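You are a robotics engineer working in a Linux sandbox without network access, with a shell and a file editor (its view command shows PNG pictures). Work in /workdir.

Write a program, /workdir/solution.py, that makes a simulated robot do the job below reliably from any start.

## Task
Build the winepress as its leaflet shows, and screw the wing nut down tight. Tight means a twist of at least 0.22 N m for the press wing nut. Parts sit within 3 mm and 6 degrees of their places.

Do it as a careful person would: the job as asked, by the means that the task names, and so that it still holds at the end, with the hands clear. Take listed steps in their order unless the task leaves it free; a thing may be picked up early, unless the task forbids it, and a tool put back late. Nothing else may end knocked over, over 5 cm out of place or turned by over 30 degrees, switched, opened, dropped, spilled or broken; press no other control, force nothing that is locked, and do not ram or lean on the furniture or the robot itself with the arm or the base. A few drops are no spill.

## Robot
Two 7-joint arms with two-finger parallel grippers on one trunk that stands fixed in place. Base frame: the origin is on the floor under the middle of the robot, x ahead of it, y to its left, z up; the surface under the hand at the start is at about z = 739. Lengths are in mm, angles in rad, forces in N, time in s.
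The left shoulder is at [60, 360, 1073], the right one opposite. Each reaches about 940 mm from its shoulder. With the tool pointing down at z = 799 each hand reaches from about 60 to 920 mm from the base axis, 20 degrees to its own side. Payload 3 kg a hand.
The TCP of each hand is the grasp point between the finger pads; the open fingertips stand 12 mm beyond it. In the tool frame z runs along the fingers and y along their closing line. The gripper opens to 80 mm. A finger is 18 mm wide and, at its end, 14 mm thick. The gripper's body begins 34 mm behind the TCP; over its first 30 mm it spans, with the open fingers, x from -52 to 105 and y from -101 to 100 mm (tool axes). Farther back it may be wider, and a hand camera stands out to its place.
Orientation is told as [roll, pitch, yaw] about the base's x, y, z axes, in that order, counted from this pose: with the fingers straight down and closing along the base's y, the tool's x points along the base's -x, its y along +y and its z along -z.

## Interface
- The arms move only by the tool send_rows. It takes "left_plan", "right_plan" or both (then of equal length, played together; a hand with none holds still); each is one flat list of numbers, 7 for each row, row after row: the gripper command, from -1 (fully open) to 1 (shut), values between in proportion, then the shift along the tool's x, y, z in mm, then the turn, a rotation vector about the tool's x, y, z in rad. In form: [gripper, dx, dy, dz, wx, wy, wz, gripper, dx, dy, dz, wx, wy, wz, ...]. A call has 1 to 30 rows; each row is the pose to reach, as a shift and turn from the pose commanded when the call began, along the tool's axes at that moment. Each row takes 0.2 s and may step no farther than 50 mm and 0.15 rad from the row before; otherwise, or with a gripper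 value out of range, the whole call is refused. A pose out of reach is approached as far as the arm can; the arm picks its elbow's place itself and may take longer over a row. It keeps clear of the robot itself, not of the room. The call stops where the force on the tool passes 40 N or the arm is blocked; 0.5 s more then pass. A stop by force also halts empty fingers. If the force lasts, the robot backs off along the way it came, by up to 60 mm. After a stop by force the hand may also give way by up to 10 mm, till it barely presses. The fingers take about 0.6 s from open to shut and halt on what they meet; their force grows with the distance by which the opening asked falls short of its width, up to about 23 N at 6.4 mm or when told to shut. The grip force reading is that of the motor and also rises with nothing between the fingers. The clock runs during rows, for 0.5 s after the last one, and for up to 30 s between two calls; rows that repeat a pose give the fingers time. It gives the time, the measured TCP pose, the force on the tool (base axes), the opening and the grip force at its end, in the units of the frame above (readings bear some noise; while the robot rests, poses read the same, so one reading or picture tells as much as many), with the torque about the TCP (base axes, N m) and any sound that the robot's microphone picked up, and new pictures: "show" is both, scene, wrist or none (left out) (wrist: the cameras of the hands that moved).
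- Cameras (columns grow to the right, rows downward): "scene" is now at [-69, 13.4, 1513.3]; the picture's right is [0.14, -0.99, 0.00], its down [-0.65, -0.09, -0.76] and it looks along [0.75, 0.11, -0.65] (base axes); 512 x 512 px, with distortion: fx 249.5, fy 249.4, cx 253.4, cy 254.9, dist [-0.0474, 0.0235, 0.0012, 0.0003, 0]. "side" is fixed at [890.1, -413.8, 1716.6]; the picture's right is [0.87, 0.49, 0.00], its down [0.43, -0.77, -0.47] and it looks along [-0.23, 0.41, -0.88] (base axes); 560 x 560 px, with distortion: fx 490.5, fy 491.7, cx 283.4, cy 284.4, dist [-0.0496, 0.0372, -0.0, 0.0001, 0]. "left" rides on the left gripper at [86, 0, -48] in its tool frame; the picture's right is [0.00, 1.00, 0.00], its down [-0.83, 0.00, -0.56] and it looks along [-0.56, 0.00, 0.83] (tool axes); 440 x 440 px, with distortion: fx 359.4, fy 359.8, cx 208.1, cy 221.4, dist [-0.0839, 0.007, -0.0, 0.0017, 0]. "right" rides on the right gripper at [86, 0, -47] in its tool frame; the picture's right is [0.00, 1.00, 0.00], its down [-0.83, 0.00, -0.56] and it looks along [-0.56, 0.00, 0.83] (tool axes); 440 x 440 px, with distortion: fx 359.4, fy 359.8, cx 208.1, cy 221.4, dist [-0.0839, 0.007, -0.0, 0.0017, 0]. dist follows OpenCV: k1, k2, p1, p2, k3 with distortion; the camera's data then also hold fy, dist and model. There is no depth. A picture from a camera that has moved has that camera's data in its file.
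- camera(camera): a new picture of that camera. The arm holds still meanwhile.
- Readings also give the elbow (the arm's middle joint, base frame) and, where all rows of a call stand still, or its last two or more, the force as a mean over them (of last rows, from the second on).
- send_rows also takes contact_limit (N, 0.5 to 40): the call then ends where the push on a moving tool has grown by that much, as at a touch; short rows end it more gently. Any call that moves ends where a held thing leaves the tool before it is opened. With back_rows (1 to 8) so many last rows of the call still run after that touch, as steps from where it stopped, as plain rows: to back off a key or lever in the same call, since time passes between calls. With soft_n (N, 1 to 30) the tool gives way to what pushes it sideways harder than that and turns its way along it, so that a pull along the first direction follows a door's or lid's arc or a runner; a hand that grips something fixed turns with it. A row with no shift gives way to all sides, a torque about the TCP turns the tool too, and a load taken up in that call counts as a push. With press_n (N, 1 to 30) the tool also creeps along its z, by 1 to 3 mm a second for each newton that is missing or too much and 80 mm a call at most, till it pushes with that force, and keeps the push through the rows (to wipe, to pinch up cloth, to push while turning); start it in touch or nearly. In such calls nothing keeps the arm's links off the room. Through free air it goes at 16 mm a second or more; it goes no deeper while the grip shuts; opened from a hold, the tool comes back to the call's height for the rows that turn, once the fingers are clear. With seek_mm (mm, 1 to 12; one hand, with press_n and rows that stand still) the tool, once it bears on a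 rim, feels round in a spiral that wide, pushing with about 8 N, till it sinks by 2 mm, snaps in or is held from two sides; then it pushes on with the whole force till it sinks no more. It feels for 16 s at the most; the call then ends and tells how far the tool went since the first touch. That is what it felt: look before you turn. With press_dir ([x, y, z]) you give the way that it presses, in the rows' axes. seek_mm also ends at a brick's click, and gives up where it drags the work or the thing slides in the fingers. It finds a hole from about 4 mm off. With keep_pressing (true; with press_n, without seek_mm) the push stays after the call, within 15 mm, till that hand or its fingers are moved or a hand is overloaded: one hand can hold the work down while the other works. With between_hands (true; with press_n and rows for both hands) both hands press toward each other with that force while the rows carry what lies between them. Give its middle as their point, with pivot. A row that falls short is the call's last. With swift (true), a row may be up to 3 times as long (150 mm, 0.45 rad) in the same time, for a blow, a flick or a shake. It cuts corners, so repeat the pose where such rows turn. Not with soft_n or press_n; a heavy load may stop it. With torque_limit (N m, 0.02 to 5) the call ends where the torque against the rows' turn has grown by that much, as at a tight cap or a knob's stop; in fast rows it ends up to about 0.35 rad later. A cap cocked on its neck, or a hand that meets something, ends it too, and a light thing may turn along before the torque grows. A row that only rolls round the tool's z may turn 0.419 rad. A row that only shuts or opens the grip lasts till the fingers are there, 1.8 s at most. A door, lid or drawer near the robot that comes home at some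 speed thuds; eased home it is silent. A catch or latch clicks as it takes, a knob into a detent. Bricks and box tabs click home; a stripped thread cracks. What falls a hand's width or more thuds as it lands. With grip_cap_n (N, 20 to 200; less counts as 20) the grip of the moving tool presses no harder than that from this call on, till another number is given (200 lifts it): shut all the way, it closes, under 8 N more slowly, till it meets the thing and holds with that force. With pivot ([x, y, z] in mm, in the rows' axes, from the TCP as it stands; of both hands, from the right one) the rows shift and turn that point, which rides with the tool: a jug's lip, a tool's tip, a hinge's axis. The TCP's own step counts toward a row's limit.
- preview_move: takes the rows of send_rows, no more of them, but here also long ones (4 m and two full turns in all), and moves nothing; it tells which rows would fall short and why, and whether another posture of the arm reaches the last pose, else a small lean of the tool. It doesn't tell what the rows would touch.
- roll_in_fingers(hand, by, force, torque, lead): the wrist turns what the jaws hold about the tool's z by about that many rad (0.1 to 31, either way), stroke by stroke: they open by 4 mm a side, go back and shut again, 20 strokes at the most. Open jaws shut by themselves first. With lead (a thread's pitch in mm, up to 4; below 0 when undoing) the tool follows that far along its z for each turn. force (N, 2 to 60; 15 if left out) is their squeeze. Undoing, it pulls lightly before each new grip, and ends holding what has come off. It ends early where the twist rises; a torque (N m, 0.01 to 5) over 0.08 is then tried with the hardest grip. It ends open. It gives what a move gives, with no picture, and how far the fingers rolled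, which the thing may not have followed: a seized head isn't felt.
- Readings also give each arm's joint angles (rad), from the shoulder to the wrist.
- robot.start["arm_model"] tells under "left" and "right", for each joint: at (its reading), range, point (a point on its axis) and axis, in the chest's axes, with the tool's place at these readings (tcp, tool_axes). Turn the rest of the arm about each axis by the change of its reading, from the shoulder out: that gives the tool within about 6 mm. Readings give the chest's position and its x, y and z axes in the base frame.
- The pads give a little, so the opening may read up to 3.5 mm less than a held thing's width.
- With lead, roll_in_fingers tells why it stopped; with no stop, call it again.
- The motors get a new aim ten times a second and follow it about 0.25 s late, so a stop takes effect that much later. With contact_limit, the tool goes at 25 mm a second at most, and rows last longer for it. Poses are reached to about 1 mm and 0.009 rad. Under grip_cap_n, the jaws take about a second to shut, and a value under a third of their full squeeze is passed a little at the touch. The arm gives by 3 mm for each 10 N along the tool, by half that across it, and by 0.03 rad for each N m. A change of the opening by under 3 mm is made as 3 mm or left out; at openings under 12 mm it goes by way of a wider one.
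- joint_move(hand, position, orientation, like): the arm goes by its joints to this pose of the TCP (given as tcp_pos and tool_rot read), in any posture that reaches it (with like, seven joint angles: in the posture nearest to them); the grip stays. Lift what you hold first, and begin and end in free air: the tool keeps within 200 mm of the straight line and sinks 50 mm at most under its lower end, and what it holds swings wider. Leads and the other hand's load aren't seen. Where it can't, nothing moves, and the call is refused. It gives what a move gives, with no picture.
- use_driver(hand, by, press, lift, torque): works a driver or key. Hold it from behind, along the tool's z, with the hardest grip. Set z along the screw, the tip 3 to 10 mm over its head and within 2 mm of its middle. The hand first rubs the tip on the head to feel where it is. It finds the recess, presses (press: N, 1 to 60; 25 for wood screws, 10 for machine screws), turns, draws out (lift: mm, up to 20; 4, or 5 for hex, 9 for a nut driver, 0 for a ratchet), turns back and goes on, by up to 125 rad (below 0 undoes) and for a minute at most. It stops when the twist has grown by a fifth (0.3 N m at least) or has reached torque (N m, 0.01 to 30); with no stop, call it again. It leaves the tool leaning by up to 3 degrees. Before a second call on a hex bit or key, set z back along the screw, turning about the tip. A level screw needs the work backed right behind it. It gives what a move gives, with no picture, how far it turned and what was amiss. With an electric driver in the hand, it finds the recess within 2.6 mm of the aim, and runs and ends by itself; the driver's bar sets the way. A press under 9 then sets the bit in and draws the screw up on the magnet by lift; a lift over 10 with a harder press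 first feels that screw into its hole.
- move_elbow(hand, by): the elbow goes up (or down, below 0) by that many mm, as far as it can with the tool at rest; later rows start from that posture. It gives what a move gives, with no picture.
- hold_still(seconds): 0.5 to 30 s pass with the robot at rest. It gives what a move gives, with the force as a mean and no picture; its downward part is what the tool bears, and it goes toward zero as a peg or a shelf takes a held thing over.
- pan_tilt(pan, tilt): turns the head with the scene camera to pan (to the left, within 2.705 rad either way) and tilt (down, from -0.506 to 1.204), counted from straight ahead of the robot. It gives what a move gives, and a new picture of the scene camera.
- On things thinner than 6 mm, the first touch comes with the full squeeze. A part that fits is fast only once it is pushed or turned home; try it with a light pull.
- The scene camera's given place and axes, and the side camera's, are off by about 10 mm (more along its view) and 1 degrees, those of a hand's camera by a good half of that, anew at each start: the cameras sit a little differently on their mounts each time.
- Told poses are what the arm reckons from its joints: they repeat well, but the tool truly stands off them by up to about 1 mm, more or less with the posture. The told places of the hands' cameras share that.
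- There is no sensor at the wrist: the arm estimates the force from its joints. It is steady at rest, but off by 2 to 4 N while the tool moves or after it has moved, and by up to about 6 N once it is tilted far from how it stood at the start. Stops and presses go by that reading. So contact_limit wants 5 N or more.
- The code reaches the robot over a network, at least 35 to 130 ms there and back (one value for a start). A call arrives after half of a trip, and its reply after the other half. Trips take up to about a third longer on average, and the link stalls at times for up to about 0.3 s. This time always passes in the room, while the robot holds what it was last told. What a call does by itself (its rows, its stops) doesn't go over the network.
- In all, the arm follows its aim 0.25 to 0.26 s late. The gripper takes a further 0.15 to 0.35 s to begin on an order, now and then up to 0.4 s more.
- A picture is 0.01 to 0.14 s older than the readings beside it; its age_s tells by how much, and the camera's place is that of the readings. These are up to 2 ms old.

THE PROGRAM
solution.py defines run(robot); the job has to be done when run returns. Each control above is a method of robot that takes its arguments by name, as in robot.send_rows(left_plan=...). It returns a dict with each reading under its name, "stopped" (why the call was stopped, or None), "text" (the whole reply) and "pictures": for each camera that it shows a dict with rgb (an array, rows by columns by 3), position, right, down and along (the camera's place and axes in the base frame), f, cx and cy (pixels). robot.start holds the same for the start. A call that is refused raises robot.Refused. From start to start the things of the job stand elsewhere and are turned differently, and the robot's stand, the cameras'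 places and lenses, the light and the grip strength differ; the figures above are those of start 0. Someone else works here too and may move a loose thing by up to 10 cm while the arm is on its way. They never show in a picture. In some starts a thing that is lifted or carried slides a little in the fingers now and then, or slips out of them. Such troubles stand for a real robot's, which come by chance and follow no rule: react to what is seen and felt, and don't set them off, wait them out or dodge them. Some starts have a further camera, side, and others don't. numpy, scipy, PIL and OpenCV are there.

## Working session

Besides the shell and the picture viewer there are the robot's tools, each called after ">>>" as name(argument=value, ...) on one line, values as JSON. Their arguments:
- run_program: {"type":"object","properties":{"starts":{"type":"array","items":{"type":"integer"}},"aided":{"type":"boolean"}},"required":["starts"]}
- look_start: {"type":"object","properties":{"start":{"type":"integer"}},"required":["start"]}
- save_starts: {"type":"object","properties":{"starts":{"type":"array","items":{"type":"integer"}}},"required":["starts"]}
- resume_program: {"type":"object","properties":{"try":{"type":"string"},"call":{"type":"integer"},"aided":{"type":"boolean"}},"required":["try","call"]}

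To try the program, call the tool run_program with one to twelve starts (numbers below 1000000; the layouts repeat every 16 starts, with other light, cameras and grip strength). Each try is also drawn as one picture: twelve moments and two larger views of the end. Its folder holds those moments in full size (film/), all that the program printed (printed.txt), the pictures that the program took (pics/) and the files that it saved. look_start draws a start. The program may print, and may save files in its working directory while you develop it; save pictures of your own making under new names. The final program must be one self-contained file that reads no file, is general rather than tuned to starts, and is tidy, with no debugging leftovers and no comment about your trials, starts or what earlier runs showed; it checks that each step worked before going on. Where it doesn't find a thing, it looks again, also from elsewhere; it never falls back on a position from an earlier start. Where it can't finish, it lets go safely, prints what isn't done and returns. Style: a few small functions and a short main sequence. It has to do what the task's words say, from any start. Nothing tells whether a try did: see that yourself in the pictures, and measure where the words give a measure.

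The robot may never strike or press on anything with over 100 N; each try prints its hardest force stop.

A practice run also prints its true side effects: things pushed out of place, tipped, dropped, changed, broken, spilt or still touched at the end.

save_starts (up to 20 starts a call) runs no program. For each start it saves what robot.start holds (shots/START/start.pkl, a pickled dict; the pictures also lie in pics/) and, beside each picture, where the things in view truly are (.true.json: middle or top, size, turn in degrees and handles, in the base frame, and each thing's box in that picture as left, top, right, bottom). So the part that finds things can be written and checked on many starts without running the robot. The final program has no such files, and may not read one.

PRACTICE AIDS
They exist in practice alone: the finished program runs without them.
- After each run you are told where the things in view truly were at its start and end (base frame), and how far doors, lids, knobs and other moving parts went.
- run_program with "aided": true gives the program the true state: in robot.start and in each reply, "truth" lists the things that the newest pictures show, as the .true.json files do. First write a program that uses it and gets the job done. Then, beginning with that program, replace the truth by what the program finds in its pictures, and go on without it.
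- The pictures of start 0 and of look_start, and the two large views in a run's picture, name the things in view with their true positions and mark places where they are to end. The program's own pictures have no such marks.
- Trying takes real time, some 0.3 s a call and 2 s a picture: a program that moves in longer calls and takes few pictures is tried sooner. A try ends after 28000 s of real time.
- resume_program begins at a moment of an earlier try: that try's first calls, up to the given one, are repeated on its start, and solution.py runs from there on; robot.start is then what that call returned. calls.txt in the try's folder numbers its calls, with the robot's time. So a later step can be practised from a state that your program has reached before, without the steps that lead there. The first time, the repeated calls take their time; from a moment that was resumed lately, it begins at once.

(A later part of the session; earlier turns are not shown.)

```bash
cd /workdir && cat src/f_job.py
```

```text
# ---------------------------------------------------------------------------------------- the job

# The leaflet's steps: which parts go to which seats, in the frame of the press.
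STEPS = [
    (BOARDS, [upright(0.5 * side, 0, FLOOR, -side * pi / 2) for side in (1, -1)]),
    (BLOCKS, [upright(0, 26.1 * side, FLOOR + 29) for side in (1, -1)]),
    (BLOCKS, [upright(26.1 * side, 0, FLOOR + 54, pi / 2) for side in (1, -1)]),
    (STAVES, [upright(yaw=k * pi / 5) @ upright(SOCKET_RADIUS, 0, FLOOR) for k in range(10)]),
    (HOOPS, [upright(0, 0, FLOOR + 66, pi / 2)]),
    (PLATES, [upright(0, 0, FLOOR + 84)]),
    (NUTS, [upright(0, 0, FLOOR + 115.4)]),
]
NUT_DOWN = FLOOR + 105.0
PITCH = 1.75
TIGHT = 0.55  # N m; what is asked for, with room for the error of the arm's estimate


class Bench:
    """The two hands and all that is known to be on the table."""

    def __init__(self, robot):
        self.hands = [Hand(robot, side) for side in SIDES]
        self.things = []
        self.press = None

    def parts(self, kind):
        return [thing for thing in self.things if thing.kind is kind]

    def seats(self, kind):
        return [self.press.pose @ seat for sort, seats in STEPS if sort is kind for seat in seats]

    def on_press(self, part):
        x, y, z = apply(inv(self.press.pose), part.middle)
        return np.hypot(x, y) < 100 and z > FLOOR

    def room(self, *without):
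        return Room([thing for thing in self.things if thing not in without])

    def shapes(self, *without):
        return [(thing.shape, thing.pose) for thing in self.things if thing not in without]

    def other(self, hand):
        return next(other for other in self.hands if other is not hand)

    def way(self, hand, end):
        """The corners of a way over everything to the end, for the hand and what it holds, or None."""
        room, boxes = self.room(hand.load), gripper_boxes(hand.gap)
        if hand.load:
            boxes = np.vstack([boxes, load_box(hand.load.shape, hand.held)])
        return room.route(hand, hand.aim, end, boxes, margin=4) or room.route(hand, hand.aim, end, boxes, margin=0)

    def travel(self, hand, end):
        corners = self.way(hand, end)
        if not corners:
            raise Stuck(f"the {hand.side} hand finds no free way")
        hand.move(corners[0], step=25)
        hand.move(*corners[1:-1])
        hand.move(end, step=25)

    def park(self, hand):
        if apart(hand.aim, hand.rest)[0] > 20:
            self.travel(hand, hand.rest)

    def ready(self, hand):
        """Gets the other hand out of the way, and this one's arm into a posture with room to move."""
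        self.park(self.other(hand))
        if hand.wound:
            self.park(hand)
            hand.unwind()


# ------------------------------------------------------------------------------------ finding things

WORK_AREA = (510, 1060, -520, 620)
SLANTS = (0.45, 0.6, 0.3, 0.75, 0.9, 0.1, -0.1, -0.3)
SURVEY = {"left": [(750, 430), (750, 150)], "right": [(720, -300), (720, -80)]}
ON_TABLE = [2, 2, 0.7, 0.003, 0.003, 0.04]
ANY_WAY = [2, 2, 2, 0.03, 0.03, 0.03]


def rough_press(view):
    """The press as one picture of an uncalibrated camera shows it."""
    pose, _ = Search(PRESS, [view], (540, 900, -120, 320)).candidates(np.eye(4), 1)[0]
    pose, score = fit(PRESS, pose, [view], [4, 4, 6, 0.01, 0.01, 0.03])
    turns = [pose @ upright(yaw=k * pi / 5) for k in range(10)]
    pose = max(turns, key=lambda turn: fit(SPOUT, turn, [view], [0.2] * 3 + [0.001] * 3)[1])
    return upright(*pose[:2, 3], TABLE, yaw_and_lean(pose[:3, :3])[0]), score


def calibrate(hand):
    """Finds the press, and from several views of it how the hand's camera truly sits."""
    for y in (100, 0, 200):
        hand.move(viewpoint((720, y, FLOOR + TABLE), 380, -0.35 * hand.sign, 0.55))
        press, score = rough_press(hand.look())
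        if score > 0.5:
            break
    else:
        raise Trouble("the press was not found")
    middle = apply(press, (0, 0, FLOOR + 15))
    bearing = np.arctan2(*(middle - hand.shoulder)[1::-1])
    belief = Belief([5, 5, 7, 0.012, 0.012, 0.012, 7, 7, 0.7, 0.001, 0.001, 0.03])
    for turn, distance, slant in ((0, 330, 0.45), (1.25, 250, 0.85), (0, 260, 0.6), (-1.25, 250, 0.85), (0, 250, 0.95)):
        pose = viewpoint(middle, distance, bearing + turn, slant)
        if hand.reaches(pose):
            hand.move(pose)
            view = hand.look()
            belief.cov[6:9, 6:9] += 0.1 * np.eye(3)
            belief.update(view, PRESS, lambda x: view.told @ inv(view.told @ nudge(x[:6])) @ press @ nudge(x[6:]))
    hand.mount = nudge(belief.mean[:6])
    return press @ nudge(belief.mean[6:])


def overlap(shape, pose, other, place, depth):
    """The share of a shape that lies at least so deep in another."""
    return other.holds(apply(inv(place) @ pose, shape.cloud), -depth).mean()


def find(bench, shape, views, area=WORK_AREA, spread=ON_TABLE):
    """The poses at which the views show this shape on the table, the clearest first."""
    known, found = bench.shapes(), []
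    for pose, merit in Search(shape, views, area, known).candidates(np.eye(4), 7):
        if shape is LEAFLET and pose[0, 0] < 0:
            pose = pose @ upright(yaw=pi)
        pose, score = fit(shape, pose, views, spread, known)
        if merit > 0.35 and score > 0.4:
            found.append((merit * merit * score, raised(pose, TABLE - pose[2, 3])))
    poses = []
    for _, pose in sorted(found, key=lambda entry: -entry[0]):
        if not any(overlap(shape, pose, shape, other, 1.5) for other in poses):
            poses.append(pose)
    return poses


def look_at(bench, spot, turns, distance):
    """Up to four pictures of a spot by the nearer hand, from directions turned off its own."""
    hand = min(bench.hands, key=lambda hand: norm(hand.shoulder[:2] - spot[:2]))
    bench.ready(hand)
    hand.open(80)
    bearing, views = np.arctan2(*(spot - hand.shoulder)[1::-1]), []
    for turn in turns:
        poses = (viewpoint(spot, distance, bearing + turn * hand.sign, slant) for slant in SLANTS)
        pose = next((pose for pose in poses if hand.reaches(pose) and bench.way(hand, pose)), None)
        if pose is not None and len(views) < 4:
            bench.travel(hand, pose)
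            views.append(hand.look())
    return views


def look_round(bench, spot):
    return look_at(bench, np.array([*spot[:2], TABLE + 30]), (1.2, 0, -1.2, -pi, -2.2, -0.6, 0.6, 2.2), 310)


def look_all_over(bench):
    spots = (np.array([x, y, TABLE]) for y in (-330, -90, 150, 420) for x in (620, 840))
    return [view for spot in spots for view in look_at(bench, spot, (0.5, -0.5), 420)]


def take_stock(bench, views):
    """Finds everything on the table in the views; tells whether nothing is missing."""
    bench.things = [bench.press]
    for pose in find(bench, FULL_RACK, views)[:2]:
        bench.things += [Thing(RACK, pose)] + [Thing(STAVE, pose @ slot, STAVES) for slot in SLOTS]
    leaflets = find(bench, LEAFLET, views, (780, *WORK_AREA[1:]), [2, 25, 0.5, 0.002, 0.03, 0.02])
    bench.things += [Thing(LEAFLET, pose) for pose in leaflets[:1]]
    for kind in (HOOPS, BOARDS, BLOCKS, PLATES, NUTS):
        poses = find(bench, kind.shape, views)[:len(bench.seats(kind))]
        bench.things += [Thing(kind.shape, pose, kind) for pose in poses]
    return bool(leaflets) and all(len(bench.parts(kind)) == len(bench.seats(kind)) for kind, _ in STEPS)


def survey(bench):
    """Calibrates both hands and finds everything on the table."""
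    views, presses = [], []
    for hand in bench.hands:
        for x, y in SURVEY[hand.side]:
            hand.move(viewpoint((x, y, TABLE), 470, 0, 0.3))
            views.append(hand.look())
        hand.table_tint = np.median(views[-2].tint, axis=(0, 1))
        presses.append(calibrate(hand))
        hand.move(hand.rest)
    bench.press = Thing(PRESS, presses[0])
    if not take_stock(bench, views):
        take_stock(bench, views + look_all_over(bench))


def can_lie(shape, pose, others):
    """Whether a shape at this pose lies on the table or on something, and in nothing but, slightly,
    in staves, which it may have tipped aside."""
    bearers = (other for other in others if other[0] is not LEAFLET)
    borne = apply(pose, shape.cloud)[:, 2].min() < TABLE + 6 or any(overlap(shape, pose, *b, -5) for b in bearers)
    return borne and all(overlap(shape, pose, *other, 3) <= 0.02 * (other[0] is STAVE) for other in others)


def hunt(bench, part, views, area):
    """The pose in which the views show the part best, and how well they do."""
    if not views:
        return part.pose, 0
    known, shape = bench.shapes(part), part.shape
    poses = Hunt(shape, views, area, known).candidates([(0, 0, 1), *part.kind.ups]) + part.trail[-3:]
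    fits = [fit(shape, pose, views, ANY_WAY, known) for pose in poses]
    fits = [(pose, score) for pose, score in fits if can_lie(shape, pose, known)]
    return max(fits, key=lambda entry: entry[1], default=(part.pose, 0))


def hunt_round(bench, part, spot):
    return hunt(bench, part, look_round(bench, spot), np.repeat(spot[:2], 2) + [-190, 190, -190, 190])


def relocate(bench, part):
    """Finds a part that is no longer where it was: round that place first, then all over the table."""
    spot = part.middle
    part.trail.append(part.pose)
    part.pose = raised(part.pose, -500)
    finds = [hunt_round(bench, part, spot)]
    if finds[0][1] < part.shape.clear + 0.24:
        pose, _ = hunt(bench, part, look_all_over(bench), WORK_AREA)
        part.trail.append(pose)
        finds.append(hunt_round(bench, part, Thing(part.shape, pose).middle))
    pose, score = max(finds, key=lambda entry: entry[1])
    if score < part.shape.clear + 0.12:
        raise Trouble(f"the {part.kind.name} was not found again")
    same_both_ways = part.kind is HOOPS
    part.pose = pose @ nudge([0, 0, HOOP.bounds[1, 2], pi, 0, 0]) if same_both_ways and pose[2, 2] < 0 else pose


# ------------------------------------------------------------------------------------ handling parts

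IN_HAND = [1.8, 1.2, 1.5, 0.01, 0.04, 0.012]
UNMOVED = [0.7, 0.7, 1.2, 0.007, 0.007, 0.01]
AT_REST = [1.5, 1.5, 2, 0.02, 0.02, 0.02]
PRESS_DRIFT = [1.5, 1.5, 0.7, 0.002, 0.002, 0.005]
TIPPED = nudge([0, 0, 0.3, 0, -0.062, 0])  # a stave that leans inward as far as its socket lets it


def seen_shift(bench, view):
    """How the press, and all with it, stands off its known pose for this hand's present posture."""
    pose, _ = fit(PRESS, bench.press.pose, [view], PRESS_DRIFT, bench.shapes(bench.press))
    return pose @ inv(bench.press.pose)


def approach(bench, move):
    """Looks at the part from close by and brings the fingers over it; returns that view."""
    hand, part, grip = move.hand, move.part, move.grip
    bench.ready(hand)
    hand.open(grip.opening)
    bench.travel(hand, drawn_back(part.pose @ grip.pose, LOOK_HEIGHT))
    view = hand.look()
    pose, score = fit(part.shape, part.pose, [view], ON_TABLE, bench.shapes(part))
    if score < part.shape.clear:
        raise Lost(part)
    part.pose = pose
    part.trail.append(pose)
    part.used.append(grip)
    hand.settle(drawn_back(pose @ grip.pose, 28))
    return view


def close_on(hand, part, grip):
    """Goes down over the part and shuts the fingers on it; for dragging, only lightly."""
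    target = part.pose @ grip.pose
    if hand.ease(drawn_back(target, 2)) and apart(hand.pose, target)[0] > 4:
        raise Lost(part)
    hand.settle(target)
    part.pose = target @ inv(grip.pose)
    hand.shut(part, grip.width - 2.5 if grip.use == "drag" else 0.0)
    if not -3.6 < hand.gap - grip.width < 2:
        raise Lost(part)


def let_go(hand):
    hand.open(hand.gap + 7 if hand.load else hand.opening)
    hand.move(drawn_back(hand.aim, 20), step=8)
    hand.move(drawn_back(hand.aim, LOOK_HEIGHT - 20), step=20)


def refit_load(bench, hand, view):
    """Measures how the part sits in the fingers, in which it may have sunk or swung."""
    part, fits = hand.load, []
    for swings in ((0,), (-0.12, 0.12, -0.25, 0.25, -0.4, 0.4)):
        for swing, sag in product(swings, (0, 3, 6, 9, -3)):
            guess = raised(view.tool @ nudge([0, 0, 0, 0, swing, 0]) @ hand.held, -sag)
            pose, score = fit(part.shape, guess, [view], IN_HAND, bench.shapes(part), view.tool)
            distance, angle = apart(pose, view.tool @ hand.held)
            fits.append((score - 0.01 * min(6, distance) - 0.3 * angle, pose))
        score, pose = max(fits, key=lambda entry: entry[0])
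        if score > part.shape.clear + 0.16:
            break
    if score > part.shape.clear:
        hand.held = inv(view.tool) @ pose


def line_up(bench, move, hover):
    """Brings the held part down to its hover; returns the move with its goal as seen from there, or None
    if the part has swung so far that the hand has no room at the goal."""
    hand, seen = move.hand, move
    from_above = hand.look()
    for _ in range(3):
        hand.move(seen.goal @ hover @ inv(hand.held), step=10, turn=0.06)
        view = hand.look()
        if move.to_seat:
            seen = move._replace(goal=seen_shift(bench, view) @ move.goal)
        view.twin = from_above.image
        refit_load(bench, hand, view)
        swung = apart(hand.held, inv(move.grip.pose))[1] > 0.06
        if swung and bench.room(move.part).hazard(hand, move.release @ inv(hand.held), hand.gap + 6) == np.inf:
            return None
        distance, angle = apart(view.tool @ hand.held, seen.goal @ hover)
        if distance < 2 and angle < 0.03:
            break
    return seen


def set_in(move, feel):
    """Lowers the lined-up part; tells whether it went all the way."""
    hand, kind = move.hand, move.part.kind
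    if move.to_seat:
        hand.settle(raised(move.goal, kind.entry + 2.5) @ inv(hand.held))
    beyond = 4 if not move.to_seat else 0 if kind.slide else 1

    def short():
        return (hand.pose @ hand.held - move.release)[2, 3] > (2.5 if move.to_seat else 8)

    hand.ease(raised(move.release, -beyond) @ inv(hand.held))
    if feel and short():
        hand.bear_down([hand.aim] * 2, seek_mm=4)
    return not short()


def put(bench, move):
    """Carries the part to its goal and lets go of it there; tells whether that worked."""
    hand, part = move.hand, move.part
    hover = upright(*part.kind.hover) if move.to_seat else frame(15 * move.goal[2, :3])
    bench.travel(hand, raised(move.goal @ hover, 25) @ inv(hand.held))
    for attempt in range(3 if move.to_seat else 1):
        seen = line_up(bench, move, hover)
        if not seen:
            break
        if set_in(seen, feel=attempt > 0):
            let_go(hand)
            part.pose = move.goal
            return True
        hand.move(raised(hand.aim, 25 + (seen.goal @ hover - part.pose)[2, 3]), step=8)
    return False


def set_aside(bench, hand):
    """Sets the held part down somewhere on the table, upright if it can be."""
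    part, grip = hand.load, Grip(inv(hand.held), hand.gap)
    places = free_places(bench, part, part.kind.ups, count=20, spacing=60)
    costs = grip_costs(bench, part, places, [grip], taking=False)[:, bench.hands.index(hand), 0]
    costs += [5 * (place[2, 2] < 0.99) + 0.1 * apart(place, part.pose)[1] for place in places]
    for index in np.argsort(costs)[:3]:
        with suppress(Stuck):
            if costs[index] < np.inf and put(bench, Move(hand, part, grip, places[index])):
                return
    raise Trouble(f"there is no place to set the {part.kind.name} down")


def hand_over(bench, move):
    """Holds the part out to the other hand, which takes it; returns the hand that has it after that."""
    giver, taker, part, grip = move.hand, bench.other(move.hand), move.part, move.next_grip
    bench.travel(giver, move.goal @ inv(giver.held))
    taker.open(grip.opening)
    taker.move(*(backed(part.pose @ grip.pose, by) for by in (180, LOOK_HEIGHT)))
    fingers = gripper_shape(move.grip.width), giver.pose
    pose, score = fit(part.shape, part.pose, [taker.look()], [3, 3, 3, 0.05, 0.05, 0.05], [fingers])
    if score > part.shape.clear:
        part.pose = pose
        taker.settle(backed(pose @ grip.pose, 28))
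        if not taker.ease(pose @ grip.pose) or apart(taker.pose, pose @ grip.pose)[0] < 4:
            taker.shut(part)
    leaver = giver if taker.load else taker
    leaver.open(leaver.gap + 10)
    leaver.move(backed(leaver.aim, 30), step=8)
    leaver.move(backed(leaver.aim, 150), leaver.rest)
    return bench.other(leaver)


def drag(move):
    """Draws the held part over the table to its goal, or till it meets something; returns the hand."""
    x, y, _ = (move.goal - move.part.pose)[:3, 3]
    move.hand.ease(upright(x, y) @ move.hand.aim, force=15)
    let_go(move.hand)
    return move.hand


def rake(bench, move):
    """Draws the part toward its goal by the fingertips on its top, and sees where it has got to."""
    hand, (x, y, _) = move.hand, (move.goal - move.part.pose)[:3, 3]
    hand.ease(raised(move.part.pose @ move.grip.pose, -8), force=6)
    hand.bear_down(hand.between(hand.aim, upright(x, y) @ hand.aim, 4.5, 1))
    let_go(hand)
    move.part.pose = move.goal
    relocate(bench, move.part)


def carry(bench, move):
    """Lifts the held part and sets it down, at its goal if that works; returns the hand that did so."""
    move.hand.move(raised(move.hand.aim, 20), step=7)
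    hand = hand_over(bench, move) if move.next_grip else move.hand
    if move.next_grip or not put(bench, move):
        set_aside(bench, hand)
    return hand


def clings(hand, part):
    """Shuts the fingers in case the part has stayed on one of them; tells whether they hold it again."""
    hand.open(0)
    if hand.gap > 2:
        hand.load, part.pose = part, hand.pose @ hand.held
    return hand.load is part


def inspect(bench, hand, part):
    """Measures where a part stands after it was let go; returns the press's shift in that view."""
    view = hand.look()
    shift = seen_shift(bench, view) if bench.on_press(part) else np.eye(4)
    pose, score = fit(part.shape, shift @ part.pose, [view], AT_REST, bench.shapes(part))
    if score < part.shape.clear:
        raise Stuck(f"the {part.kind.name} clings to a finger") if clings(hand, part) else Lost(part)
    part.pose = inv(shift) @ pose
    return shift


def nearest_turn(part, seat):
    """The seat, turned as the part that lies in it is."""
    return min((seat @ upright(yaw=turn) for turn in part.kind.turns), key=lambda goal: apart(part.pose, goal)[1])


def sits(part, seat, slack=None):
    """Whether the part is in the seat."""
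    middle = frame(part.shape.bounds.mean(0))
    distance, angle = apart(part.pose @ middle, nearest_turn(part, seat) @ middle)
    if part.kind.turns is ROUND:
        angle = norm(yaw_and_lean(part.pose[:3, :3])[1])
    return distance < slack and angle < 0.3 if slack else distance < part.kind.slack and angle < part.kind.lean


def true_up(bench, hoop, seat):
    """Shifts the hoop, which is round the staves already, by a lug to its very place."""
    costs = grip_costs(bench, hoop, [hoop.pose], LUG_GRIPS, taking=True)[0] + [*map(hoop.cost, LUG_GRIPS)]
    if costs.min() == np.inf:
        raise Trouble("the hoop is askew and out of reach")
    hand, grip = np.unravel_index(costs.argmin(), costs.shape)
    move = Move(bench.hands[hand], hoop, LUG_GRIPS[grip], nearest_turn(hoop, seat), True)
    view = approach(bench, move)
    close_on(move.hand, hoop, move.grip)
    move.hand.ease(seen_shift(bench, view) @ move.goal @ move.grip.pose, force=12)
    let_go(move.hand)
    hoop.pose = move.goal
    inspect(bench, move.hand, hoop)


def advance(bench, loose, empty):
    """Brings one of the loose parts to an empty seat, or nearer to it; those that fell come first."""
    if loose[0].kind is HOOPS and sits(loose[0], empty[0], slack=8):
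        true_up(bench, loose[0], empty[0])
        return
    groups = [[part] for part in loose if part.fallen or bench.on_press(part)] + [loose]
    move = next(filter(None, (plan(bench, group, empty) for group in groups)), None)
    if not move:
        spot = loose[0].middle
        relocate(bench, loose[0])
        if norm(loose[0].middle - spot) < 3:
            raise Trouble(f"no way was found to take the {loose[0].kind.name} to its place")
        return
    approach(bench, move)
    if move.grip.use == "rake":
        rake(bench, move)
        return
    close_on(move.hand, move.part, move.grip)
    hand = drag(move) if move.grip.use == "drag" else carry(bench, move)
    inspect(bench, hand, move.part)


def empty_hands(bench):
    """Sets down what a hand still holds, and draws the fingers out of the work."""
    for hand in bench.hands:
        if not hand.load and hand.aim[2, 3] < TABLE + 230:
            let_go(hand)
        for _ in range(5):
            if part := hand.load:
                set_aside(bench, hand)
                with suppress(Stuck):
                    inspect(bench, hand, part)
        if hand.load:
            raise Trouble(f"the {hand.load.kind.name} does not come off the fingers")


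def recover(bench, part):
    """Lets go of whatever is left in the fingers and finds the lost part."""
    for hand in bench.hands:
        if apart(hand.aim, hand.rest)[0] > 20:
            let_go(hand)
    relocate(bench, part)


def try_to(action, bench, *arguments):
    """Does the action and returns its result; if it goes wrong, gets ready for another try."""
    try:
        try:
            return action(bench, *arguments)
        except Stuck:
            empty_hands(bench)
    except Lost as lost:
        recover(bench, lost.part)
    return None


def empty_seats(bench, kind, seats):
    seats = [bench.press.pose @ seat for seat in seats]
    return [seat for seat in seats if not any(sits(part, seat) for part in bench.parts(kind))]


def fill(bench, kind, seats):
    """Does one step of the leaflet."""
    for _ in range(2 * len(seats) + 10):
        empty = empty_seats(bench, kind, seats)
        loose = [part for part in bench.parts(kind) if not any(sits(part, seat) for seat in bench.seats(kind))]
        if not empty:
            return
        if not loose:
            raise Trouble(f"a {kind.name} is missing")
        try_to(advance, bench, loose, empty)
    raise Trouble(f"not every {kind.name} is in its place")


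def check_on(bench, part, views):
    """Sees whether a part on the press has been knocked, unless it is hidden."""
    shape, others = part.shape, bench.shapes(part)
    if sum(len(view.visible(shape, part.pose, others)) for view in views) < 0.6 * len(shape.points):
        return
    guesses = [(part.pose, UNMOVED), (part.pose, AT_REST)]
    if part.kind is STAVES:
        guesses += [(seat @ TIPPED, UNMOVED) for seat in bench.seats(STAVES) if sits(part, seat)]
    fits = [fit(shape, pose, views, spread, others) for pose, spread in guesses]
    pose, score = max(fits, key=lambda entry: entry[1])
    if score < shape.clear - 0.06:
        relocate(bench, part)
    elif score > fits[0][1] + 0.15:
        part.pose = pose


def still_built(bench, steps):
    """Looks round the press for parts that have been knocked since; tells whether the steps still hold."""
    views = look_round(bench, bench.press.middle)
    for view in views:
        view.told = inv(seen_shift(bench, view)) @ view.told
    for part in bench.things:
        if any(part.kind is kind for kind, _ in steps) and bench.on_press(part):
            check_on(bench, part, views)
    return not any(empty_seats(bench, *step) for step in steps)


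def build(bench, steps):
    """Does what is left of these steps, and sees that they all hold."""
    for _ in range(3):
        for step in steps:
            fill(bench, *step)
        if try_to(still_built, bench, steps):
            return
    raise Trouble("its parts do not stay in their places")


def stroke_start(bench, hand, nut):
    """The nut's pose on the spindle's axis, named by the wing that leaves the wrist half a turn."""
    yaw = yaw_and_lean(nut.pose[:3, :3])[0]
    poses = [upright(*bench.press.pose[:2, 3], nut.pose[2, 3], yaw + turn) for turn in (0, pi)]
    return min(poses, key=lambda pose: abs(hand.wrist_turn(pose @ NUT_GRIPS[0].pose) - 1.35))


def half_turn(hand, slowly):
    """Turns the held nut down by half a turn; tells whether it is tight. Once the twist rises, the
    hand goes on in short steps, in which the pads may slip round the hub till they meet the wings."""
    start = raised(hand.aim, -0.5)
    angles = np.linspace(0, hand.wrist_turn(start) + 1.7, 91 if slowly else 31)
    stages = np.reshape([start @ nudge([0, 0, PITCH * a / (2 * pi), 0, 0, a]) for a in angles[1:]], (-1, 30, 4, 4))
    if not any(hand.play(stage, torque_limit=0.45) or hand.read("torque")[2] > 0.35 for stage in stages):
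        return False
    twists = [0.0] * 3
    for _ in range(28):
        hand.play([hand.aim @ upright(yaw=0.04)] * 2)
        twists.append(hand.read("torque")[2])
        if np.mean(twists[-4:]) > TIGHT:
            return True
    return False


def turn_nut(bench, nut):
    """Turns the nut, which is on the spindle, stroke by stroke; tells whether it got tight."""
    grip = NUT_GRIPS[0]
    hand = max(bench.hands, key=lambda hand: hand.spare_reach(nut.pose @ grip.pose))
    bench.ready(hand)
    bench.travel(hand, raised(stroke_start(bench, hand, nut) @ grip.pose, LOOK_HEIGHT))
    shift = inspect(bench, hand, nut)
    for _ in range(24):
        nut.pose = stroke_start(bench, hand, nut)
        height, nut.pose = nut.pose[2, 3] - bench.press.pose[2, 3] - NUT_DOWN, shift @ nut.pose
        hand.open(grip.opening)
        hand.move(raised(nut.pose @ grip.pose, 30))
        close_on(hand, nut, grip)
        tight = half_turn(hand, slowly=height < 2)
        let_go(hand)
        nut.pose = inv(shift) @ nut.pose
        if tight:
            return height < 3
        shift = inspect(bench, hand, nut)
    return False


def screw_down(bench):
    """Sets the nut on the spindle and screws it down tight."""
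    for _, nut in product(range(3), bench.parts(NUTS)):
        if norm((nut.pose - bench.press.pose)[:2, 3]) > 5:
            fill(bench, *STEPS[-1])
        if try_to(turn_nut, bench, nut):
            return
    raise Trouble("the wing nut is not screwed down tight")


def withdraw(bench):
    """Leaves nothing in the fingers and takes both hands away."""
    with suppress(Trouble):
        empty_hands(bench)
    for hand in bench.hands:
        with suppress(Trouble):
            if hand.load:
                hand.ease(raised(hand.aim, TABLE + 15 - hand.aim[2, 3]))
                let_go(hand)
            bench.park(hand)


def run(robot):
    bench = Bench(robot)
    try:
        survey(bench)
        for count in (3, 4, 6):
            build(bench, STEPS[:count])
        screw_down(bench)
        if not still_built(bench, STEPS[:-1]):
            raise Trouble("a part has come out of its place")
        print("The winepress is built and its wing nut is tight.")
    except Trouble as trouble:
        print(f"The winepress is not finished: {trouble}.")
    withdraw(bench)
```

```bash
cd /workdir && cat src/d_arm.py
```

```text
# ------------------------------------------------------------------------------------------- arms

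SIDES = {"left": 1, "right": -1}
CAMERA_PLACE = np.array([86.0, 0.0, -47.5])
CAMERA_SLANT = 0.597
REST_JOINTS = [-0.29, -0.5, 0.0, 2.55, 0.0, 1.1, -0.29]


class Trouble(Exception):
    """A step did not work."""


class Stuck(Trouble):
    """An arm did not get where it was to go."""


class Lost(Trouble):
    """A part is not where it was thought to be."""

    def __init__(self, part):
        super().__init__(f"the {part.kind.name} is not where it was")
        self.part = part


def tool_pose(place, yaw, lean=(0, 0, 0)):
    return frame(place, spin(lean) @ spin([0, 0, yaw]) @ DOWN)


def viewpoint(target, distance, yaw, slant):
    """The tool pose from which its camera sees the target, slant rad off the plumb line."""
    heading = spin([0, 0, yaw])
    axes = heading @ spin([0, CAMERA_SLANT - slant, 0]) @ DOWN
    eye = np.asarray(target) - distance * heading @ [np.sin(slant), 0, -np.cos(slant)]
    return frame(eye - axes @ CAMERA_PLACE, axes)


class Hand:
    """One arm with its gripper and camera."""

    def __init__(self, robot, side):
        self.robot, self.side, self.sign = robot, side, SIDES[side]
        self.reading = dict(robot.start)
        self.shoulder = np.add(self.reading["chest position"], [60, 360 * self.sign, 0])
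        self.aim, self.rest = self.pose, tool_pose((430, 470 * self.sign, 1060), 0)
        self.opening = 80.0
        self.load, self.held = None, None  # the part in the fingers and its pose in the tool frame
        self.mount = np.eye(4)
        self.table_tint = np.zeros(2)

    def read(self, name):
        return np.array(self.reading[f"{self.side}_{name}"], float)

    @property
    def pose(self):
        return frame(self.read("tcp_pos"), Rotation.from_euler("xyz", self.read("tool_rot")).as_matrix() @ DOWN)

    @property
    def gap(self):
        return float(self.read("finger_gap"))

    def call(self, control, **arguments):
        try:
            reply = getattr(self.robot, control)(**arguments)
        except self.robot.Refused as refusal:
            raise Stuck(f"{control} was refused: {refusal}") from refusal
        self.reading.update(reply)
        return reply

    def wrist_turn(self, pose):
        """The last joint's angle at this pose, counted from the middle of its range."""
        arm = pose[:3, 3] - 207 * pose[:3, 2] - self.shoulder
        x, y, _ = (arm - [0, 0, 0.55 * norm(arm[:2])]) @ pose[:3, :3]
        return wrap(0.785 * self.sign - np.arctan2(y, -x))

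    def heading(self, pose):
        """The tool's lean, and its yaw with as many whole turns as the wrist needs for it."""
        yaw, lean = yaw_and_lean(pose[:3, :3] @ DOWN)
        x, y, _ = pose[:3, 3] - self.shoulder
        rough = np.arctan2(y, x) - 0.785 * self.sign + self.wrist_turn(pose)
        return rough + wrap(yaw - rough), lean

    def wrist(self, pose):
        """Where the forearm ends at this pose."""
        flange = pose[:3, 3] - 207 * pose[:3, 2]
        inward = self.shoulder - flange
        inward -= (inward @ pose[:3, 2]) * pose[:3, 2]
        return flange + 88 * inward / norm(inward)

    def housing(self, pose):
        """Points along the wrist's housing, which stands out to the right of the forearm."""
        wrist = self.wrist(pose)
        aside = np.cross(self.shoulder - wrist, pose[:3, 2])
        return wrist + np.outer([-10, 45, 95], aside / norm(aside))

    def spare_reach(self, pose):
        """By how much the arm could still stretch at this pose."""
        return 719.4 - norm(self.wrist(pose) - self.shoulder)

    def wrist_bend(self, pose):
        """How far the tool is bent down from the line of the forearm when the elbow is up."""
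        arm = self.wrist(pose) - self.shoulder
        corner = np.arccos(min(1, (norm(arm) + 47624 / norm(arm)) / 785.6)) + 0.21
        outward = np.arctan2(arm[:2] @ pose[:2, 2] / norm(arm[:2]), -pose[2, 2])
        return np.arctan2(norm(arm[:2]), -arm[2]) - corner - outward

    def reaches(self, pose):
        return self.spare_reach(pose) > 8 and abs(self.wrist_turn(pose)) < 2.92 and self.wrist_bend(pose) > -0.5

    def between(self, a, b, step, turn):
        """Poses from after a up to b, turning the way that the wrist allows."""
        (yaw, lean_a), (yaw_b, lean_b) = self.heading(a), self.heading(b)
        by = yaw_b - yaw
        count = int(max(apart(a, b)[0] / step, np.hypot(by, norm(lean_b - lean_a)) / turn)) + 1
        return [tool_pose(a[:3, 3] + t * (b - a)[:3, 3], yaw + t * by, lean_a + t * (lean_b - lean_a))
                for t in np.arange(1, count + 1) / count]

    def play(self, poses, **options):
        """Runs through the poses; returns why the arm stopped early, or None."""
        for first in range(0, len(poses), 30):
            batch = poses[first:first + 30]
            steps = [inv(self.aim) @ pose for pose in batch]
            rows = [float(v) for s in steps for v in (1 - self.opening / 40, *s[:3, 3], *twist(s))]
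            reply = self.call("send_rows", **{f"{self.side}_plan": rows}, **options)
            distance, angle = apart(self.pose, batch[-1])
            stopped = reply["stopped"] or ("it fell short" if distance > 8 or angle > 0.08 else None)
            self.aim = self.pose if stopped else batch[-1]
            if self.load:
                self.load.pose = self.pose @ self.held
                if self.gap < 2 or "left the tool" in str(stopped):
                    raise Lost(self.load)
            if stopped:
                return stopped
        return None

    def move(self, *targets, step=40.0, turn=0.14):
        poses = [self.aim]
        for target in targets:
            poses += self.between(poses[-1], target, step, turn) + [target]
        stopped = self.play(poses[1:])
        if stopped:
            raise Stuck(f"the {self.side} arm stopped on its way: {stopped}")

    def settle(self, target):
        """Moves a short way, slowly, and corrects what the arm's friction leaves of it."""
        self.move(target, step=10, turn=0.06)
        for _ in range(4):
            distance, angle = apart(self.pose, target)
            if distance < 0.4 and angle < 0.004:
                break
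            error = inv(self.pose) @ target
            self.play([target @ nudge(0.6 * np.r_[error[:3, 3], twist(error)])] * 2)
            self.aim = target

    def ease(self, target, force=8.0):
        """Goes gently to the target; tells whether it met something on the way."""
        poses = self.between(self.aim, target, 4, 0.03)
        return self.play(poses + [target], contact_limit=force) is not None

    @property
    def wound(self):
        """Whether the upper arm has turned far from its plain posture, toward the shoulder's stops."""
        return abs(self.read("joint angles")[2]) > 0.9

    def unwind(self):
        """Takes the plain posture at the resting place."""
        self.call("joint_move", hand=self.side, position=self.rest[:3, 3].tolist(), orientation=[0, 0, 0],
                  like=REST_JOINTS)
        self.aim = self.pose

    def bear_down(self, poses, **options):
        """Runs through the poses while it presses lightly on what lies under the fingers."""
        self.play(poses, press_n=8, press_dir=[-float(v) for v in self.aim[2, :3]], **options)
        self.aim = self.pose

    def open(self, opening):
        self.opening, self.load = float(min(opening, 80)), None
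        self.play([self.aim] * 2)

    def shut(self, part, opening=0.0):
        self.opening, self.load, self.held = opening, part, inv(self.pose) @ part.pose
        self.play([self.aim] * 2)

    def look(self):
        self.call("hold_still", seconds=0.5)
        picture = self.call("camera", camera=self.side)["pictures"][self.side]
        return View(picture, self)
```

```bash
cd /workdir && cat src/e_plan.py
```

```text
# --------------------------------------------------------------------------------------- planning

LOOK_HEIGHT = 55.0
MEETING_PLACE = (620, 0, 1000)


class Grip(NamedTuple):
    """A way to hold a part: the tool's pose in the part's frame and the width between the pads. It
    serves to "fit" the part in, only to "carry" it about, or only to "drag" it over the table. To
    "rake" it, the fingers stay shut and rest on its top."""
    pose: np.ndarray
    width: float
    cost: float = 0.0
    use: str = "carry"

    @property
    def opening(self):
        """How wide the fingers are on their way to the part."""
        return self.width + {"rake": 0, "drag": 8}.get(self.use, 14)


def pinches(centre, yaw, width, tilts, offset=0.0, cost=0.0, use="fit"):
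    """Grips from both sides that close across the yaw, with the fingertips down to the centre's
    height. Offset and tilt both go away from the camera's side."""
    poses = [frame((offset, 0, 11.5 * np.cos(t) + 9 * abs(np.sin(t))), spin([0, t, 0]) @ DOWN) for t in tilts]
    return [Grip(upright(*centre, yaw + side) @ pose, width, cost + abs(tilt) - 0.2 * tilt, use)
            for side in (0, pi) for pose, tilt in zip(poses, tilts)]


def swivels(centres, turn, width):
    """Grips from all round the closing line, which the turn takes from the part's y axis."""
    return [Grip(frame(centre, spin(turn) @ spin([0, angle, 0])) @ upright(z=-back, yaw=side), width, 1 + back / 20)
            for centre in centres for angle in np.arange(36) * pi / 18 for side in (0, pi) for back in (3, 8)]


def resting(shape, up):
    """The pose of a shape that rests on level ground with this direction upward."""
    axes = Rotation.align_vectors([[0, 0, 1]], [up])[0].as_matrix()
    low, high = np.sort(np.vstack(shape.corners) @ axes.T, axis=0)[[0, -1]]
    return frame([*-(low + high)[:2] / 2, -low[2]], axes)


class Kind(NamedTuple):
    """A sort of part. It looks the same after each of its turns. It comes in over its seat at hover,
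    begins to engage entry mm above the seat, is let go slide mm above it, and sits if it is then seen
    within slack mm and lean rad. When it has fallen over it is righted with the further grips, by way of the
    poses in which one of the ups points upward."""
    name: str
    shape: Shape
    grips: list
    turns: tuple = (0, pi)
    hover: tuple = (0, 0, 16)
    entry: float = 5.0
    slide: float = 0.0
    slack: float = 2.5
    lean: float = 0.07
    further_grips: list = []
    ups: tuple = ()


ROUND = tuple(np.arange(12) * pi / 6)
TILTS = (0, 0.2, -0.2, 0.35, -0.35, 0.5, -0.5)
BOARD_GRIPS = [*pinches((0, 25.65, 20.5), 0, 20.1, (0.3, 0.4, 0.55), offset=26),
               *pinches((0, 25.65, 20.5), 0, 20.1, TILTS, cost=0.5)]
BOARD_SWIVELS = [*swivels([(0, 29.5, 7)], (0, 0, 0), 54), *swivels([(0, 45.5, 7)], (pi / 2, 0, 0), 13.8)]
BLOCK_GRIPS = [*pinches((0, 0, 8), 0, 20.2, (0.3, 0.4, 0.55), offset=26),
               *pinches((0, 0, 3), 0, 20.2, TILTS, cost=0.5, use="carry"),
               *pinches((0, 0, 8), 0, 20.2, TILTS, cost=1),
               *pinches((0, 0, 26), pi / 2, 30, TILTS, cost=2, use="drag"),
               *pinches((39.9, 0, 26), pi / 2, 5, TILTS, cost=4, use="drag"),
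               *pinches((-39.9, 0, 26), pi / 2, 5, TILTS, cost=4, use="drag")]
BLOCK_SWIVELS = [*swivels([(-28, 0, 13), (0, 0, 15), (28, 0, 13)], (0, 0, 0), 20.2),
                 *swivels([(-10, 0, 15), (10, 0, 15)], (pi / 2, 0, 0), 30)]
STAVE_GRIPS = [*pinches((0, 0, 80), pi / 2, 10, (0, 0.15, -0.15, 0.3, -0.3)),
               *pinches((0, 0, 70), 0, 34, TILTS, cost=0.6)]
STAVE_SWIVELS = [*swivels([(0, 0, z) for z in (12, 45, 78)], (0, 0, 0), 34),
                 *swivels([(0, 0, z) for z in (12, 42, 83)], (0, 0, pi / 2), 10)]
HOOP_GRIPS = [grip for x in (-91.5, 91.5) for grip in pinches((x, 0, 8), pi / 2, 29, TILTS)]
LUG_GRIPS = pinches((0, 0, 4), 0, 12, TILTS, offset=-94)
BAND_GRIPS = [grip._replace(pose=upright(yaw=k * pi / 12) @ grip.pose) for k, z in product(range(24), (3, 7))
              for grip in pinches((0, 78.6, z), 0, 3.5, TILTS[:5], cost=1 + z / 10, use="carry")]
PLATE_GRIPS = [*chain(*(pinches((0, 0, 10.5), yaw, 34, TILTS) for yaw in ROUND[:6])),
               *chain(*(pinches((0, 0, 10.5), k * pi / 18, 34, (0.5, 0.62, 0.75, 0.88), offset=4) for k in range(18)))]
NUT_GRIPS = pinches((0, 0, 4.5), 0, 30, TILTS)
NUT_SWIVELS = [*swivels([(-32, 0, 14), (32, 0, 14)], (0, 0, 0), 12.2),
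               *swivels([(-32, 0, 14), (32, 0, 14)], (pi / 2, 0, 0), 15.8)]

BOARDS = Kind("board", BOARD, BOARD_GRIPS, turns=(0,), hover=(0, 7, 27), entry=18,
              further_grips=BOARD_SWIVELS, ups=((0, 0, -1),))
BLOCKS = Kind("block", BLOCK, BLOCK_GRIPS, further_grips=BLOCK_SWIVELS,
              ups=((1, 0, 0), (-1, 0, 0), (0, 1, 0), (0, -1, 0), (0, 0, -1)))
STAVES = Kind("stave", STAVE, STAVE_GRIPS, hover=(0, 0, 27), entry=18, slide=7.5, slack=4.5, lean=0.1,
              further_grips=STAVE_SWIVELS, ups=((1, 0, 0.095), (-1, 0, 0.095), (0, 1, 0), (0, -1, 0)))
HOOPS = Kind("hoop", HOOP, HOOP_GRIPS, hover=(0, 0, 42), entry=32, slide=25.5, slack=1.6,
             further_grips=BAND_GRIPS)
PLATES = Kind("plate", PLATE, PLATE_GRIPS, turns=ROUND, hover=(0, 0, 50), entry=41)
NUTS = Kind("wing nut", NUT, NUT_GRIPS, turns=ROUND, hover=(0, 0, 19), entry=9.5, slack=4,
            further_grips=NUT_SWIVELS, ups=((0, 0, -1), *product((-0.22, 0.22), (-1, 1), (0,))))


class Thing:
    """Something on the table; a part has a kind."""

    def __init__(self, shape, pose, kind=None):
        self.shape, self.pose, self.kind = shape, pose, kind
        self.trail = []  # the poses in which it has been seen
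        self.used = []  # the grips by which it has been taken

    def cost(self, grip):
        """A grip's cost, which grows once it has been needed twice and so seems not to serve."""
        return grip.cost + 1.5 * max(0, sum(used.pose is grip.pose for used in self.used) - 1)

    @property
    def middle(self):
        return apply(self.pose, self.shape.bounds.mean(0))

    @property
    def fallen(self):
        return self.pose[2, 2] < 0.99


class Move(NamedTuple):
    """A hand takes a part to a goal: a seat, a place on the table, or a place in the air, where the
    other hand takes it over by the next grip."""
    hand: Hand
    part: Thing
    grip: Grip
    goal: np.ndarray
    to_seat: bool = False
    next_grip: Grip = None

    @property
    def release(self):
        """The part's pose when it is let go."""
        return raised(self.goal, self.part.kind.slide * self.to_seat)


def gripper_boxes(gap):
    return np.array(finger_boxes(gap) + [np.add(b, (-2, 2) * 3) for b in BODY_BOXES])


@cache
def gripper_shape(gap):
    return Shape("grey", [box(*sides) for sides in gripper_boxes(gap)], pitch=4)


def load_box(shape, held):
    """The box round a held part, in the tool frame."""
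    corners = apply(held, np.vstack(shape.corners))
    return np.array([corners.min(0), corners.max(0)]).T.ravel()


def drawn_back(pose, by):
    """The tool's pose moved upward, but square to the line on which the fingers close."""
    way = [0, 0, 1] - pose[2, 1] * pose[:3, 1]
    return frame(by * way / norm(way)) @ pose


def backed(pose, by):
    """The tool's pose moved back along its fingers."""
    return pose @ upright(z=-by)


class Room:
    """The things that a hand has to keep clear of."""

    def __init__(self, things):
        self.cloud = np.vstack([apply(thing.pose, thing.shape.cloud) for thing in things]).astype(np.float32)

    def clearance(self, pose, boxes, floor=TABLE):
        """How near the boxes, which ride on the pose, come to anything, up to 25 mm."""
        middles, halves = (boxes[:, 1::2] + boxes[:, ::2]) / 2, (boxes[:, 1::2] - boxes[:, ::2]) / 2
        lowest = (apply(pose, middles)[:, 2] - halves @ abs(pose[2, :3])).min()
        if lowest < floor:
            return 0.0
        near = apply(inv(pose), self.cloud[self.cloud[:, 2] > lowest - 25])
        near = near[((near > boxes[:, ::2].min(0) - 25) & (near < boxes[:, 1::2].max(0) + 25)).all(1)]
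        gaps = [np.square(np.maximum(abs(near - middle) - half, 0)).sum(1).min(initial=625)
                for middle, half in zip(middles, halves)]
        return min(np.sqrt(min(gaps)), lowest - floor)

    def hazard(self, hand, pose, gap):
        """The cost of going down to a pose with the fingers so wide; infinite if it can't be done."""
        lean = np.arccos(np.clip(-pose[2, 2], -1, 1))
        if lean > 0.95 or gap > 80 or not (hand.reaches(pose) and hand.reaches(drawn_back(pose, LOOK_HEIGHT))):
            return np.inf
        least, boxes = 25.0, gripper_boxes(gap)
        for height in (0, 12, 25, 45, 70, 100):
            least = min(least, self.clearance(drawn_back(pose, height), boxes))
            if least < 0.5:
                return np.inf
        wrist_room = min(norm(self.cloud - point, axis=1).min() for point in hand.housing(pose))
        if wrist_room < 66:
            return np.inf
        stretch = 30 - hand.spare_reach(drawn_back(pose, LOOK_HEIGHT))
        excess = [3 - least, 100 - wrist_room, stretch, abs(hand.wrist_turn(pose)) - 2.7, lean - 0.55]
        return np.maximum(excess, 0) @ [0.3, 0.03, 0.02, 2, 2]

    def route(self, hand, start, end, boxes, margin):
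        """The corners of the lowest free way up, across and down, or None. Where the arm can't go as
        high as that at full stretch, the way across bends in toward the shoulder."""
        ups = [[pose] + [raised(pose, by) for by in range(12, 360, 12) if hand.spare_reach(raised(pose, by)) > margin]
               for pose in (start, end)]
        for bend, height in product((0, 60, 150), min(start[2, 3], end[2, 3]) + np.arange(0, 360, 12)):
            up, over = (min(poses, key=lambda pose: abs(pose[2, 3] - height)) for poses in ups)
            way = hand.between(up, over, 15, 0.12)
            corners = [up, over]
            if bend:
                middle = way[len(way) // 2]
                inward = (hand.shoulder - middle[:3, 3]) * [1, 1, 0]
                corners.insert(1, raised(frame(bend * inward / norm(inward)) @ middle, max(0, height - middle[2, 3])))
                way = hand.between(up, corners[1], 15, 0.12) + hand.between(corners[1], over, 15, 0.12)
            if (all(hand.spare_reach(pose) > margin / 2 for pose in way)
                    and all(self.clearance(pose, boxes, TABLE + 30) > 6 + margin for pose in [up, *way[::-1]])):
                return [*corners, end]
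        return None

    def allows(self, move):
        """Whether there is a free way for the move: through the air, or straight over the table."""
        hand, part, grip = move.hand, move.part, move.grip
        start, end, boxes = part.pose @ grip.pose, move.release @ grip.pose, gripper_boxes(grip.width)
        if grip.use == "rake":
            return all(self.clearance(pose, boxes) > 2 for pose in hand.between(start, end, 8, 1))
        if grip.use != "drag":
            return self.route(hand, start, end, np.vstack([boxes, load_box(part.shape, inv(grip.pose))]), margin=8)
        outline = part.shape.bounds.T.reshape(1, 6)
        gaps = [min(self.clearance(pose, boxes), self.clearance(pose @ inv(grip.pose), outline, -np.inf))
                for pose in [start, *hand.between(start, end, 8, 1)]]
        return min(gaps[2:]) > 0.8 * min(gaps[0], 5)


def grip_costs(bench, part, poses, grips, taking):
    """For each pose of the part, each hand and each grip, the cost of taking or leaving it there."""
    others = [thing for thing in bench.things if thing is not part]
    rooms = (Room([*others, Thing(part.shape, pose)]) for pose in poses)
    return np.array([[[room.hazard(hand, pose @ grip.pose, grip.opening if taking else grip.width + 6)
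                       for grip in grips] for hand in bench.hands] for pose, room in zip(poses, rooms)])


def seat_costs(bench, part, goals, grips):
    """For each goal in the press, each hand and each grip, the cost of setting the part in. The goals
    are left to the hand that is nearer to them."""
    costs = grip_costs(bench, part, [raised(goal, part.kind.slide) for goal in goals], grips, taking=False)
    distances = np.array([[norm(goal[:2, 3] - hand.shoulder[:2]) for hand in bench.hands] for goal in goals])
    bias = np.maximum(0, 0.9 + 0.004 * (distances - distances[:, ::-1]))
    return costs + bias[..., None] + [0 if grip.use == "fit" else np.inf for grip in grips]


def best_move(bench, part, grips, goals, costs, to_seat, limit=99.0):
    """The cheapest move of the part for which there is a free way, given the costs at its goals."""
    turns = np.array([apart(part.pose, goal)[1] for goal in goals])[:, None, None]
    costs = costs + grip_costs(bench, part, [part.pose], grips, taking=True) + [*map(part.cost, grips)]
    costs += turns * [1e5 if grip.use == "drag" else 0.05 for grip in grips]
    room = bench.room(part)
    for goal, hand, grip in zip(*np.unravel_index(np.argsort(costs, axis=None)[:25], costs.shape)):
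        if costs[goal, hand, grip] > limit:
            break
        move = Move(bench.hands[hand], part, grips[grip], goals[goal], to_seat)
        if room.allows(move):
            return move
    return None


def free_places(bench, part, ups, count=5, spacing=130):
    """Poses in which the part could wait on the table: at the few spots with the most room, and
    a short way from where it stands."""
    taken = KDTree(bench.room(part).cloud[:, :2])
    spots = np.array(list(product(range(590, 860, 20), range(-380, 520, 20))))
    merits, chosen = np.minimum(taken.query(spots)[0], 150) - 0.1 * norm(spots - (650, 100), axis=1), []
    for spot in spots[np.argsort(-merits)]:
        if len(chosen) < count and all(norm(spot - other) > spacing for other in chosen):
            chosen.append(spot)
    rests = [resting(part.shape, up) for up in [(0, 0, 1), *ups]]
    places = [upright(*spot, TABLE, yaw) @ rest for spot in chosen for rest in rests for yaw in np.arange(8) * pi / 4]
    if abs(part.pose[2, 3] - TABLE) < 3 and not part.fallen:
        nearby = (frame(shift) @ part.pose for shift in lathe((0, 80), (0, 140), angles=ROUND))
        places += [place for place in nearby if norm(spots - place[:2, 3], axis=1).min() < 15]
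    return [place for place in places if taken.query(apply(place, part.shape.points[::5])[:, :2])[0].min() > 15]


def detour(bench, part, goals):
    """The first move of the cheapest chain of moves by way of the table to one of the goals, or None."""
    grips = part.kind.grips + (part.kind.further_grips if part.fallen else [])
    places = free_places(bench, part, part.kind.ups if part.fallen else ())
    if not places:
        return None
    waits = grip_costs(bench, part, places, grips, taking=True)
    moves = waits + [grip.cost + 2 for grip in grips]
    onward = (moves + seat_costs(bench, part, goals, grips).min(0)).min((1, 2))
    for _ in range(3):
        onward = np.minimum(onward, (moves + (waits + onward[:, None, None]).min(0)).min((1, 2)))
    return best_move(bench, part, grips, places, waits + onward[:, None, None], to_seat=False)


def can_meet(first, second):
    """Whether two grippers can come to these grips on one part, and leave them, without touching."""
    for still, moving in ((first, second), (second, first)):
        room = Room([Thing(gripper_shape(still.width), still.pose)])
        boxes = gripper_boxes(moving.opening)
        if any(room.clearance(backed(moving.pose, by), boxes, -np.inf) < 3 for by in (0, 20, 40, 70)):
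            return False
    return True


def meeting_poses(giver, first, second):
    """Poses of a part in the air at which two grips on it point down and in from either side."""
    a, b = first.pose[:3, 2], second.pose[:3, 2]
    axes = Rotation.align_vectors([(0, 0, -1), (0, -giver.sign, 0)], [a + b, a - b])[0].as_matrix()
    return [frame(MEETING_PLACE, spin([0, 0, yaw]) @ spin([0, -0.2, 0]) @ axes) for yaw in (0, 0.4, -0.4)]


def turn_over(bench, part):
    """A move by which the part gets to the other hand, held so that it can be stood up, or None."""
    firsts, seconds = part.kind.further_grips, [grip for grip in part.kind.grips if grip.use == "fit"]
    costs = grip_costs(bench, part, [part.pose], firsts, taking=True)[0] + [*map(part.cost, firsts)]
    spreads = np.array([[np.arccos(np.clip(a.pose[:3, 2] @ b.pose[:3, 2], -1, 1)) for b in seconds] for a in firsts])
    costs = costs[..., None] + [grip.cost for grip in seconds] + np.where(abs(spreads - 2) < 0.8, spreads, np.inf)
    for hand, i, j in zip(*np.unravel_index(np.argsort(costs, axis=None), costs.shape)):
        if costs[hand, i, j] == np.inf:
            break
        giver, first, second = bench.hands[hand], firsts[i], seconds[j]
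        for pose in meeting_poses(giver, first, second):
            turns = giver.wrist_turn(pose @ first.pose), bench.other(giver).wrist_turn(pose @ second.pose)
            if np.abs(turns).max() < 2.5 and can_meet(first, second):
                return Move(giver, part, first, pose, next_grip=second)
    return None


def fingertip_grips(bench, part):
    """The ways in which shut fingers can get to rest on a part's top."""
    cloud = apply(part.pose, part.shape.cloud)
    spots = part.middle + np.vstack([(0, 0, 0), lathe((0, 25), (0, 50), angles=ROUND[::2])])
    tops = cloud[list({np.argmax(cloud[:, 2] - 0.3 * norm((cloud - spot)[:, :2], axis=1)) for spot in spots})]
    grips = [grip._replace(pose=inv(part.pose) @ grip.pose) for top, yaw in product(tops, ROUND[:6]) for grip in
             pinches(top + (0, 0, 5), yaw, 0, (*TILTS, 0.7), 0, 0.06 * norm(top - part.middle), "rake")]
    costs = grip_costs(bench, part, [part.pose], grips, taking=True)[0].min(0)
    return [grip for grip, cost in zip(grips, costs) if cost < np.inf]


def raking(bench, part):
    """A move that draws a part into the open, where the fingers can get round it, or None. A part that
    lies aslant is drawn toward its high side, over which it may tip."""
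    cloud, taken = apply(part.pose, part.shape.cloud), KDTree(bench.room(part).cloud)
    shifts = [shift for shift in lathe((0, 40), (0, 70), (0, 120), angles=ROUND)
              if all(taken.query(cloud + share * shift + (0, 0, 6))[0].min() > 2.5 for share in np.arange(2, 17) / 16)]
    grips = fingertip_grips(bench, part)
    if not (shifts and grips):
        return None
    goals, ends = [frame(shift) @ part.pose for shift in shifts], (part.middle + shifts)[:, :2]
    high_side = cloud[cloud[:, 2] > cloud[:, 2].max() - 2].mean(0) - part.middle
    costs = (np.maximum([100 - taken.query(cloud + shift)[0].min() for shift in shifts], 0) / 20
             + norm(ends - np.clip(ends, (590, -380), (800, 500)), axis=1) / 10
             + np.maximum(190 - norm(ends - bench.press.pose[:2, 3], axis=1), 0) / 4
             - shifts @ high_side / norm(shifts, axis=1) / 4
             + np.random.default_rng(len(part.used)).random(len(shifts)))
    costs = grip_costs(bench, part, goals, grips, taking=False) + costs[:, None, None]
    return best_move(bench, part, grips, goals, costs, to_seat=False)


def plan(bench, parts, seats):
    """The next move: a part straight to a seat, the farthest part first, or else a way round."""
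    kind = parts[0].kind
    goals = [seat @ upright(yaw=turn) for seat in seats for turn in kind.turns]
    parts = sorted(parts, key=lambda part: -min(norm(part.pose[:2, 3] - h.shoulder[:2]) for h in bench.hands))
    costs = seat_costs(bench, parts[0], goals, kind.grips)
    moves = chain((best_move(bench, part, kind.grips, goals, costs, to_seat=True, limit=3.5) for part in parts),
                  (detour(bench, part, goals) for part in parts[::-1]),
                  (best_move(bench, part, kind.grips, goals, costs, to_seat=True) for part in parts),
                  (turn_over(bench, part) for part in parts if part.fallen and kind.further_grips),
                  (raking(bench, part) for part in parts if not bench.on_press(part)))
    return next(filter(None, moves), None)
```

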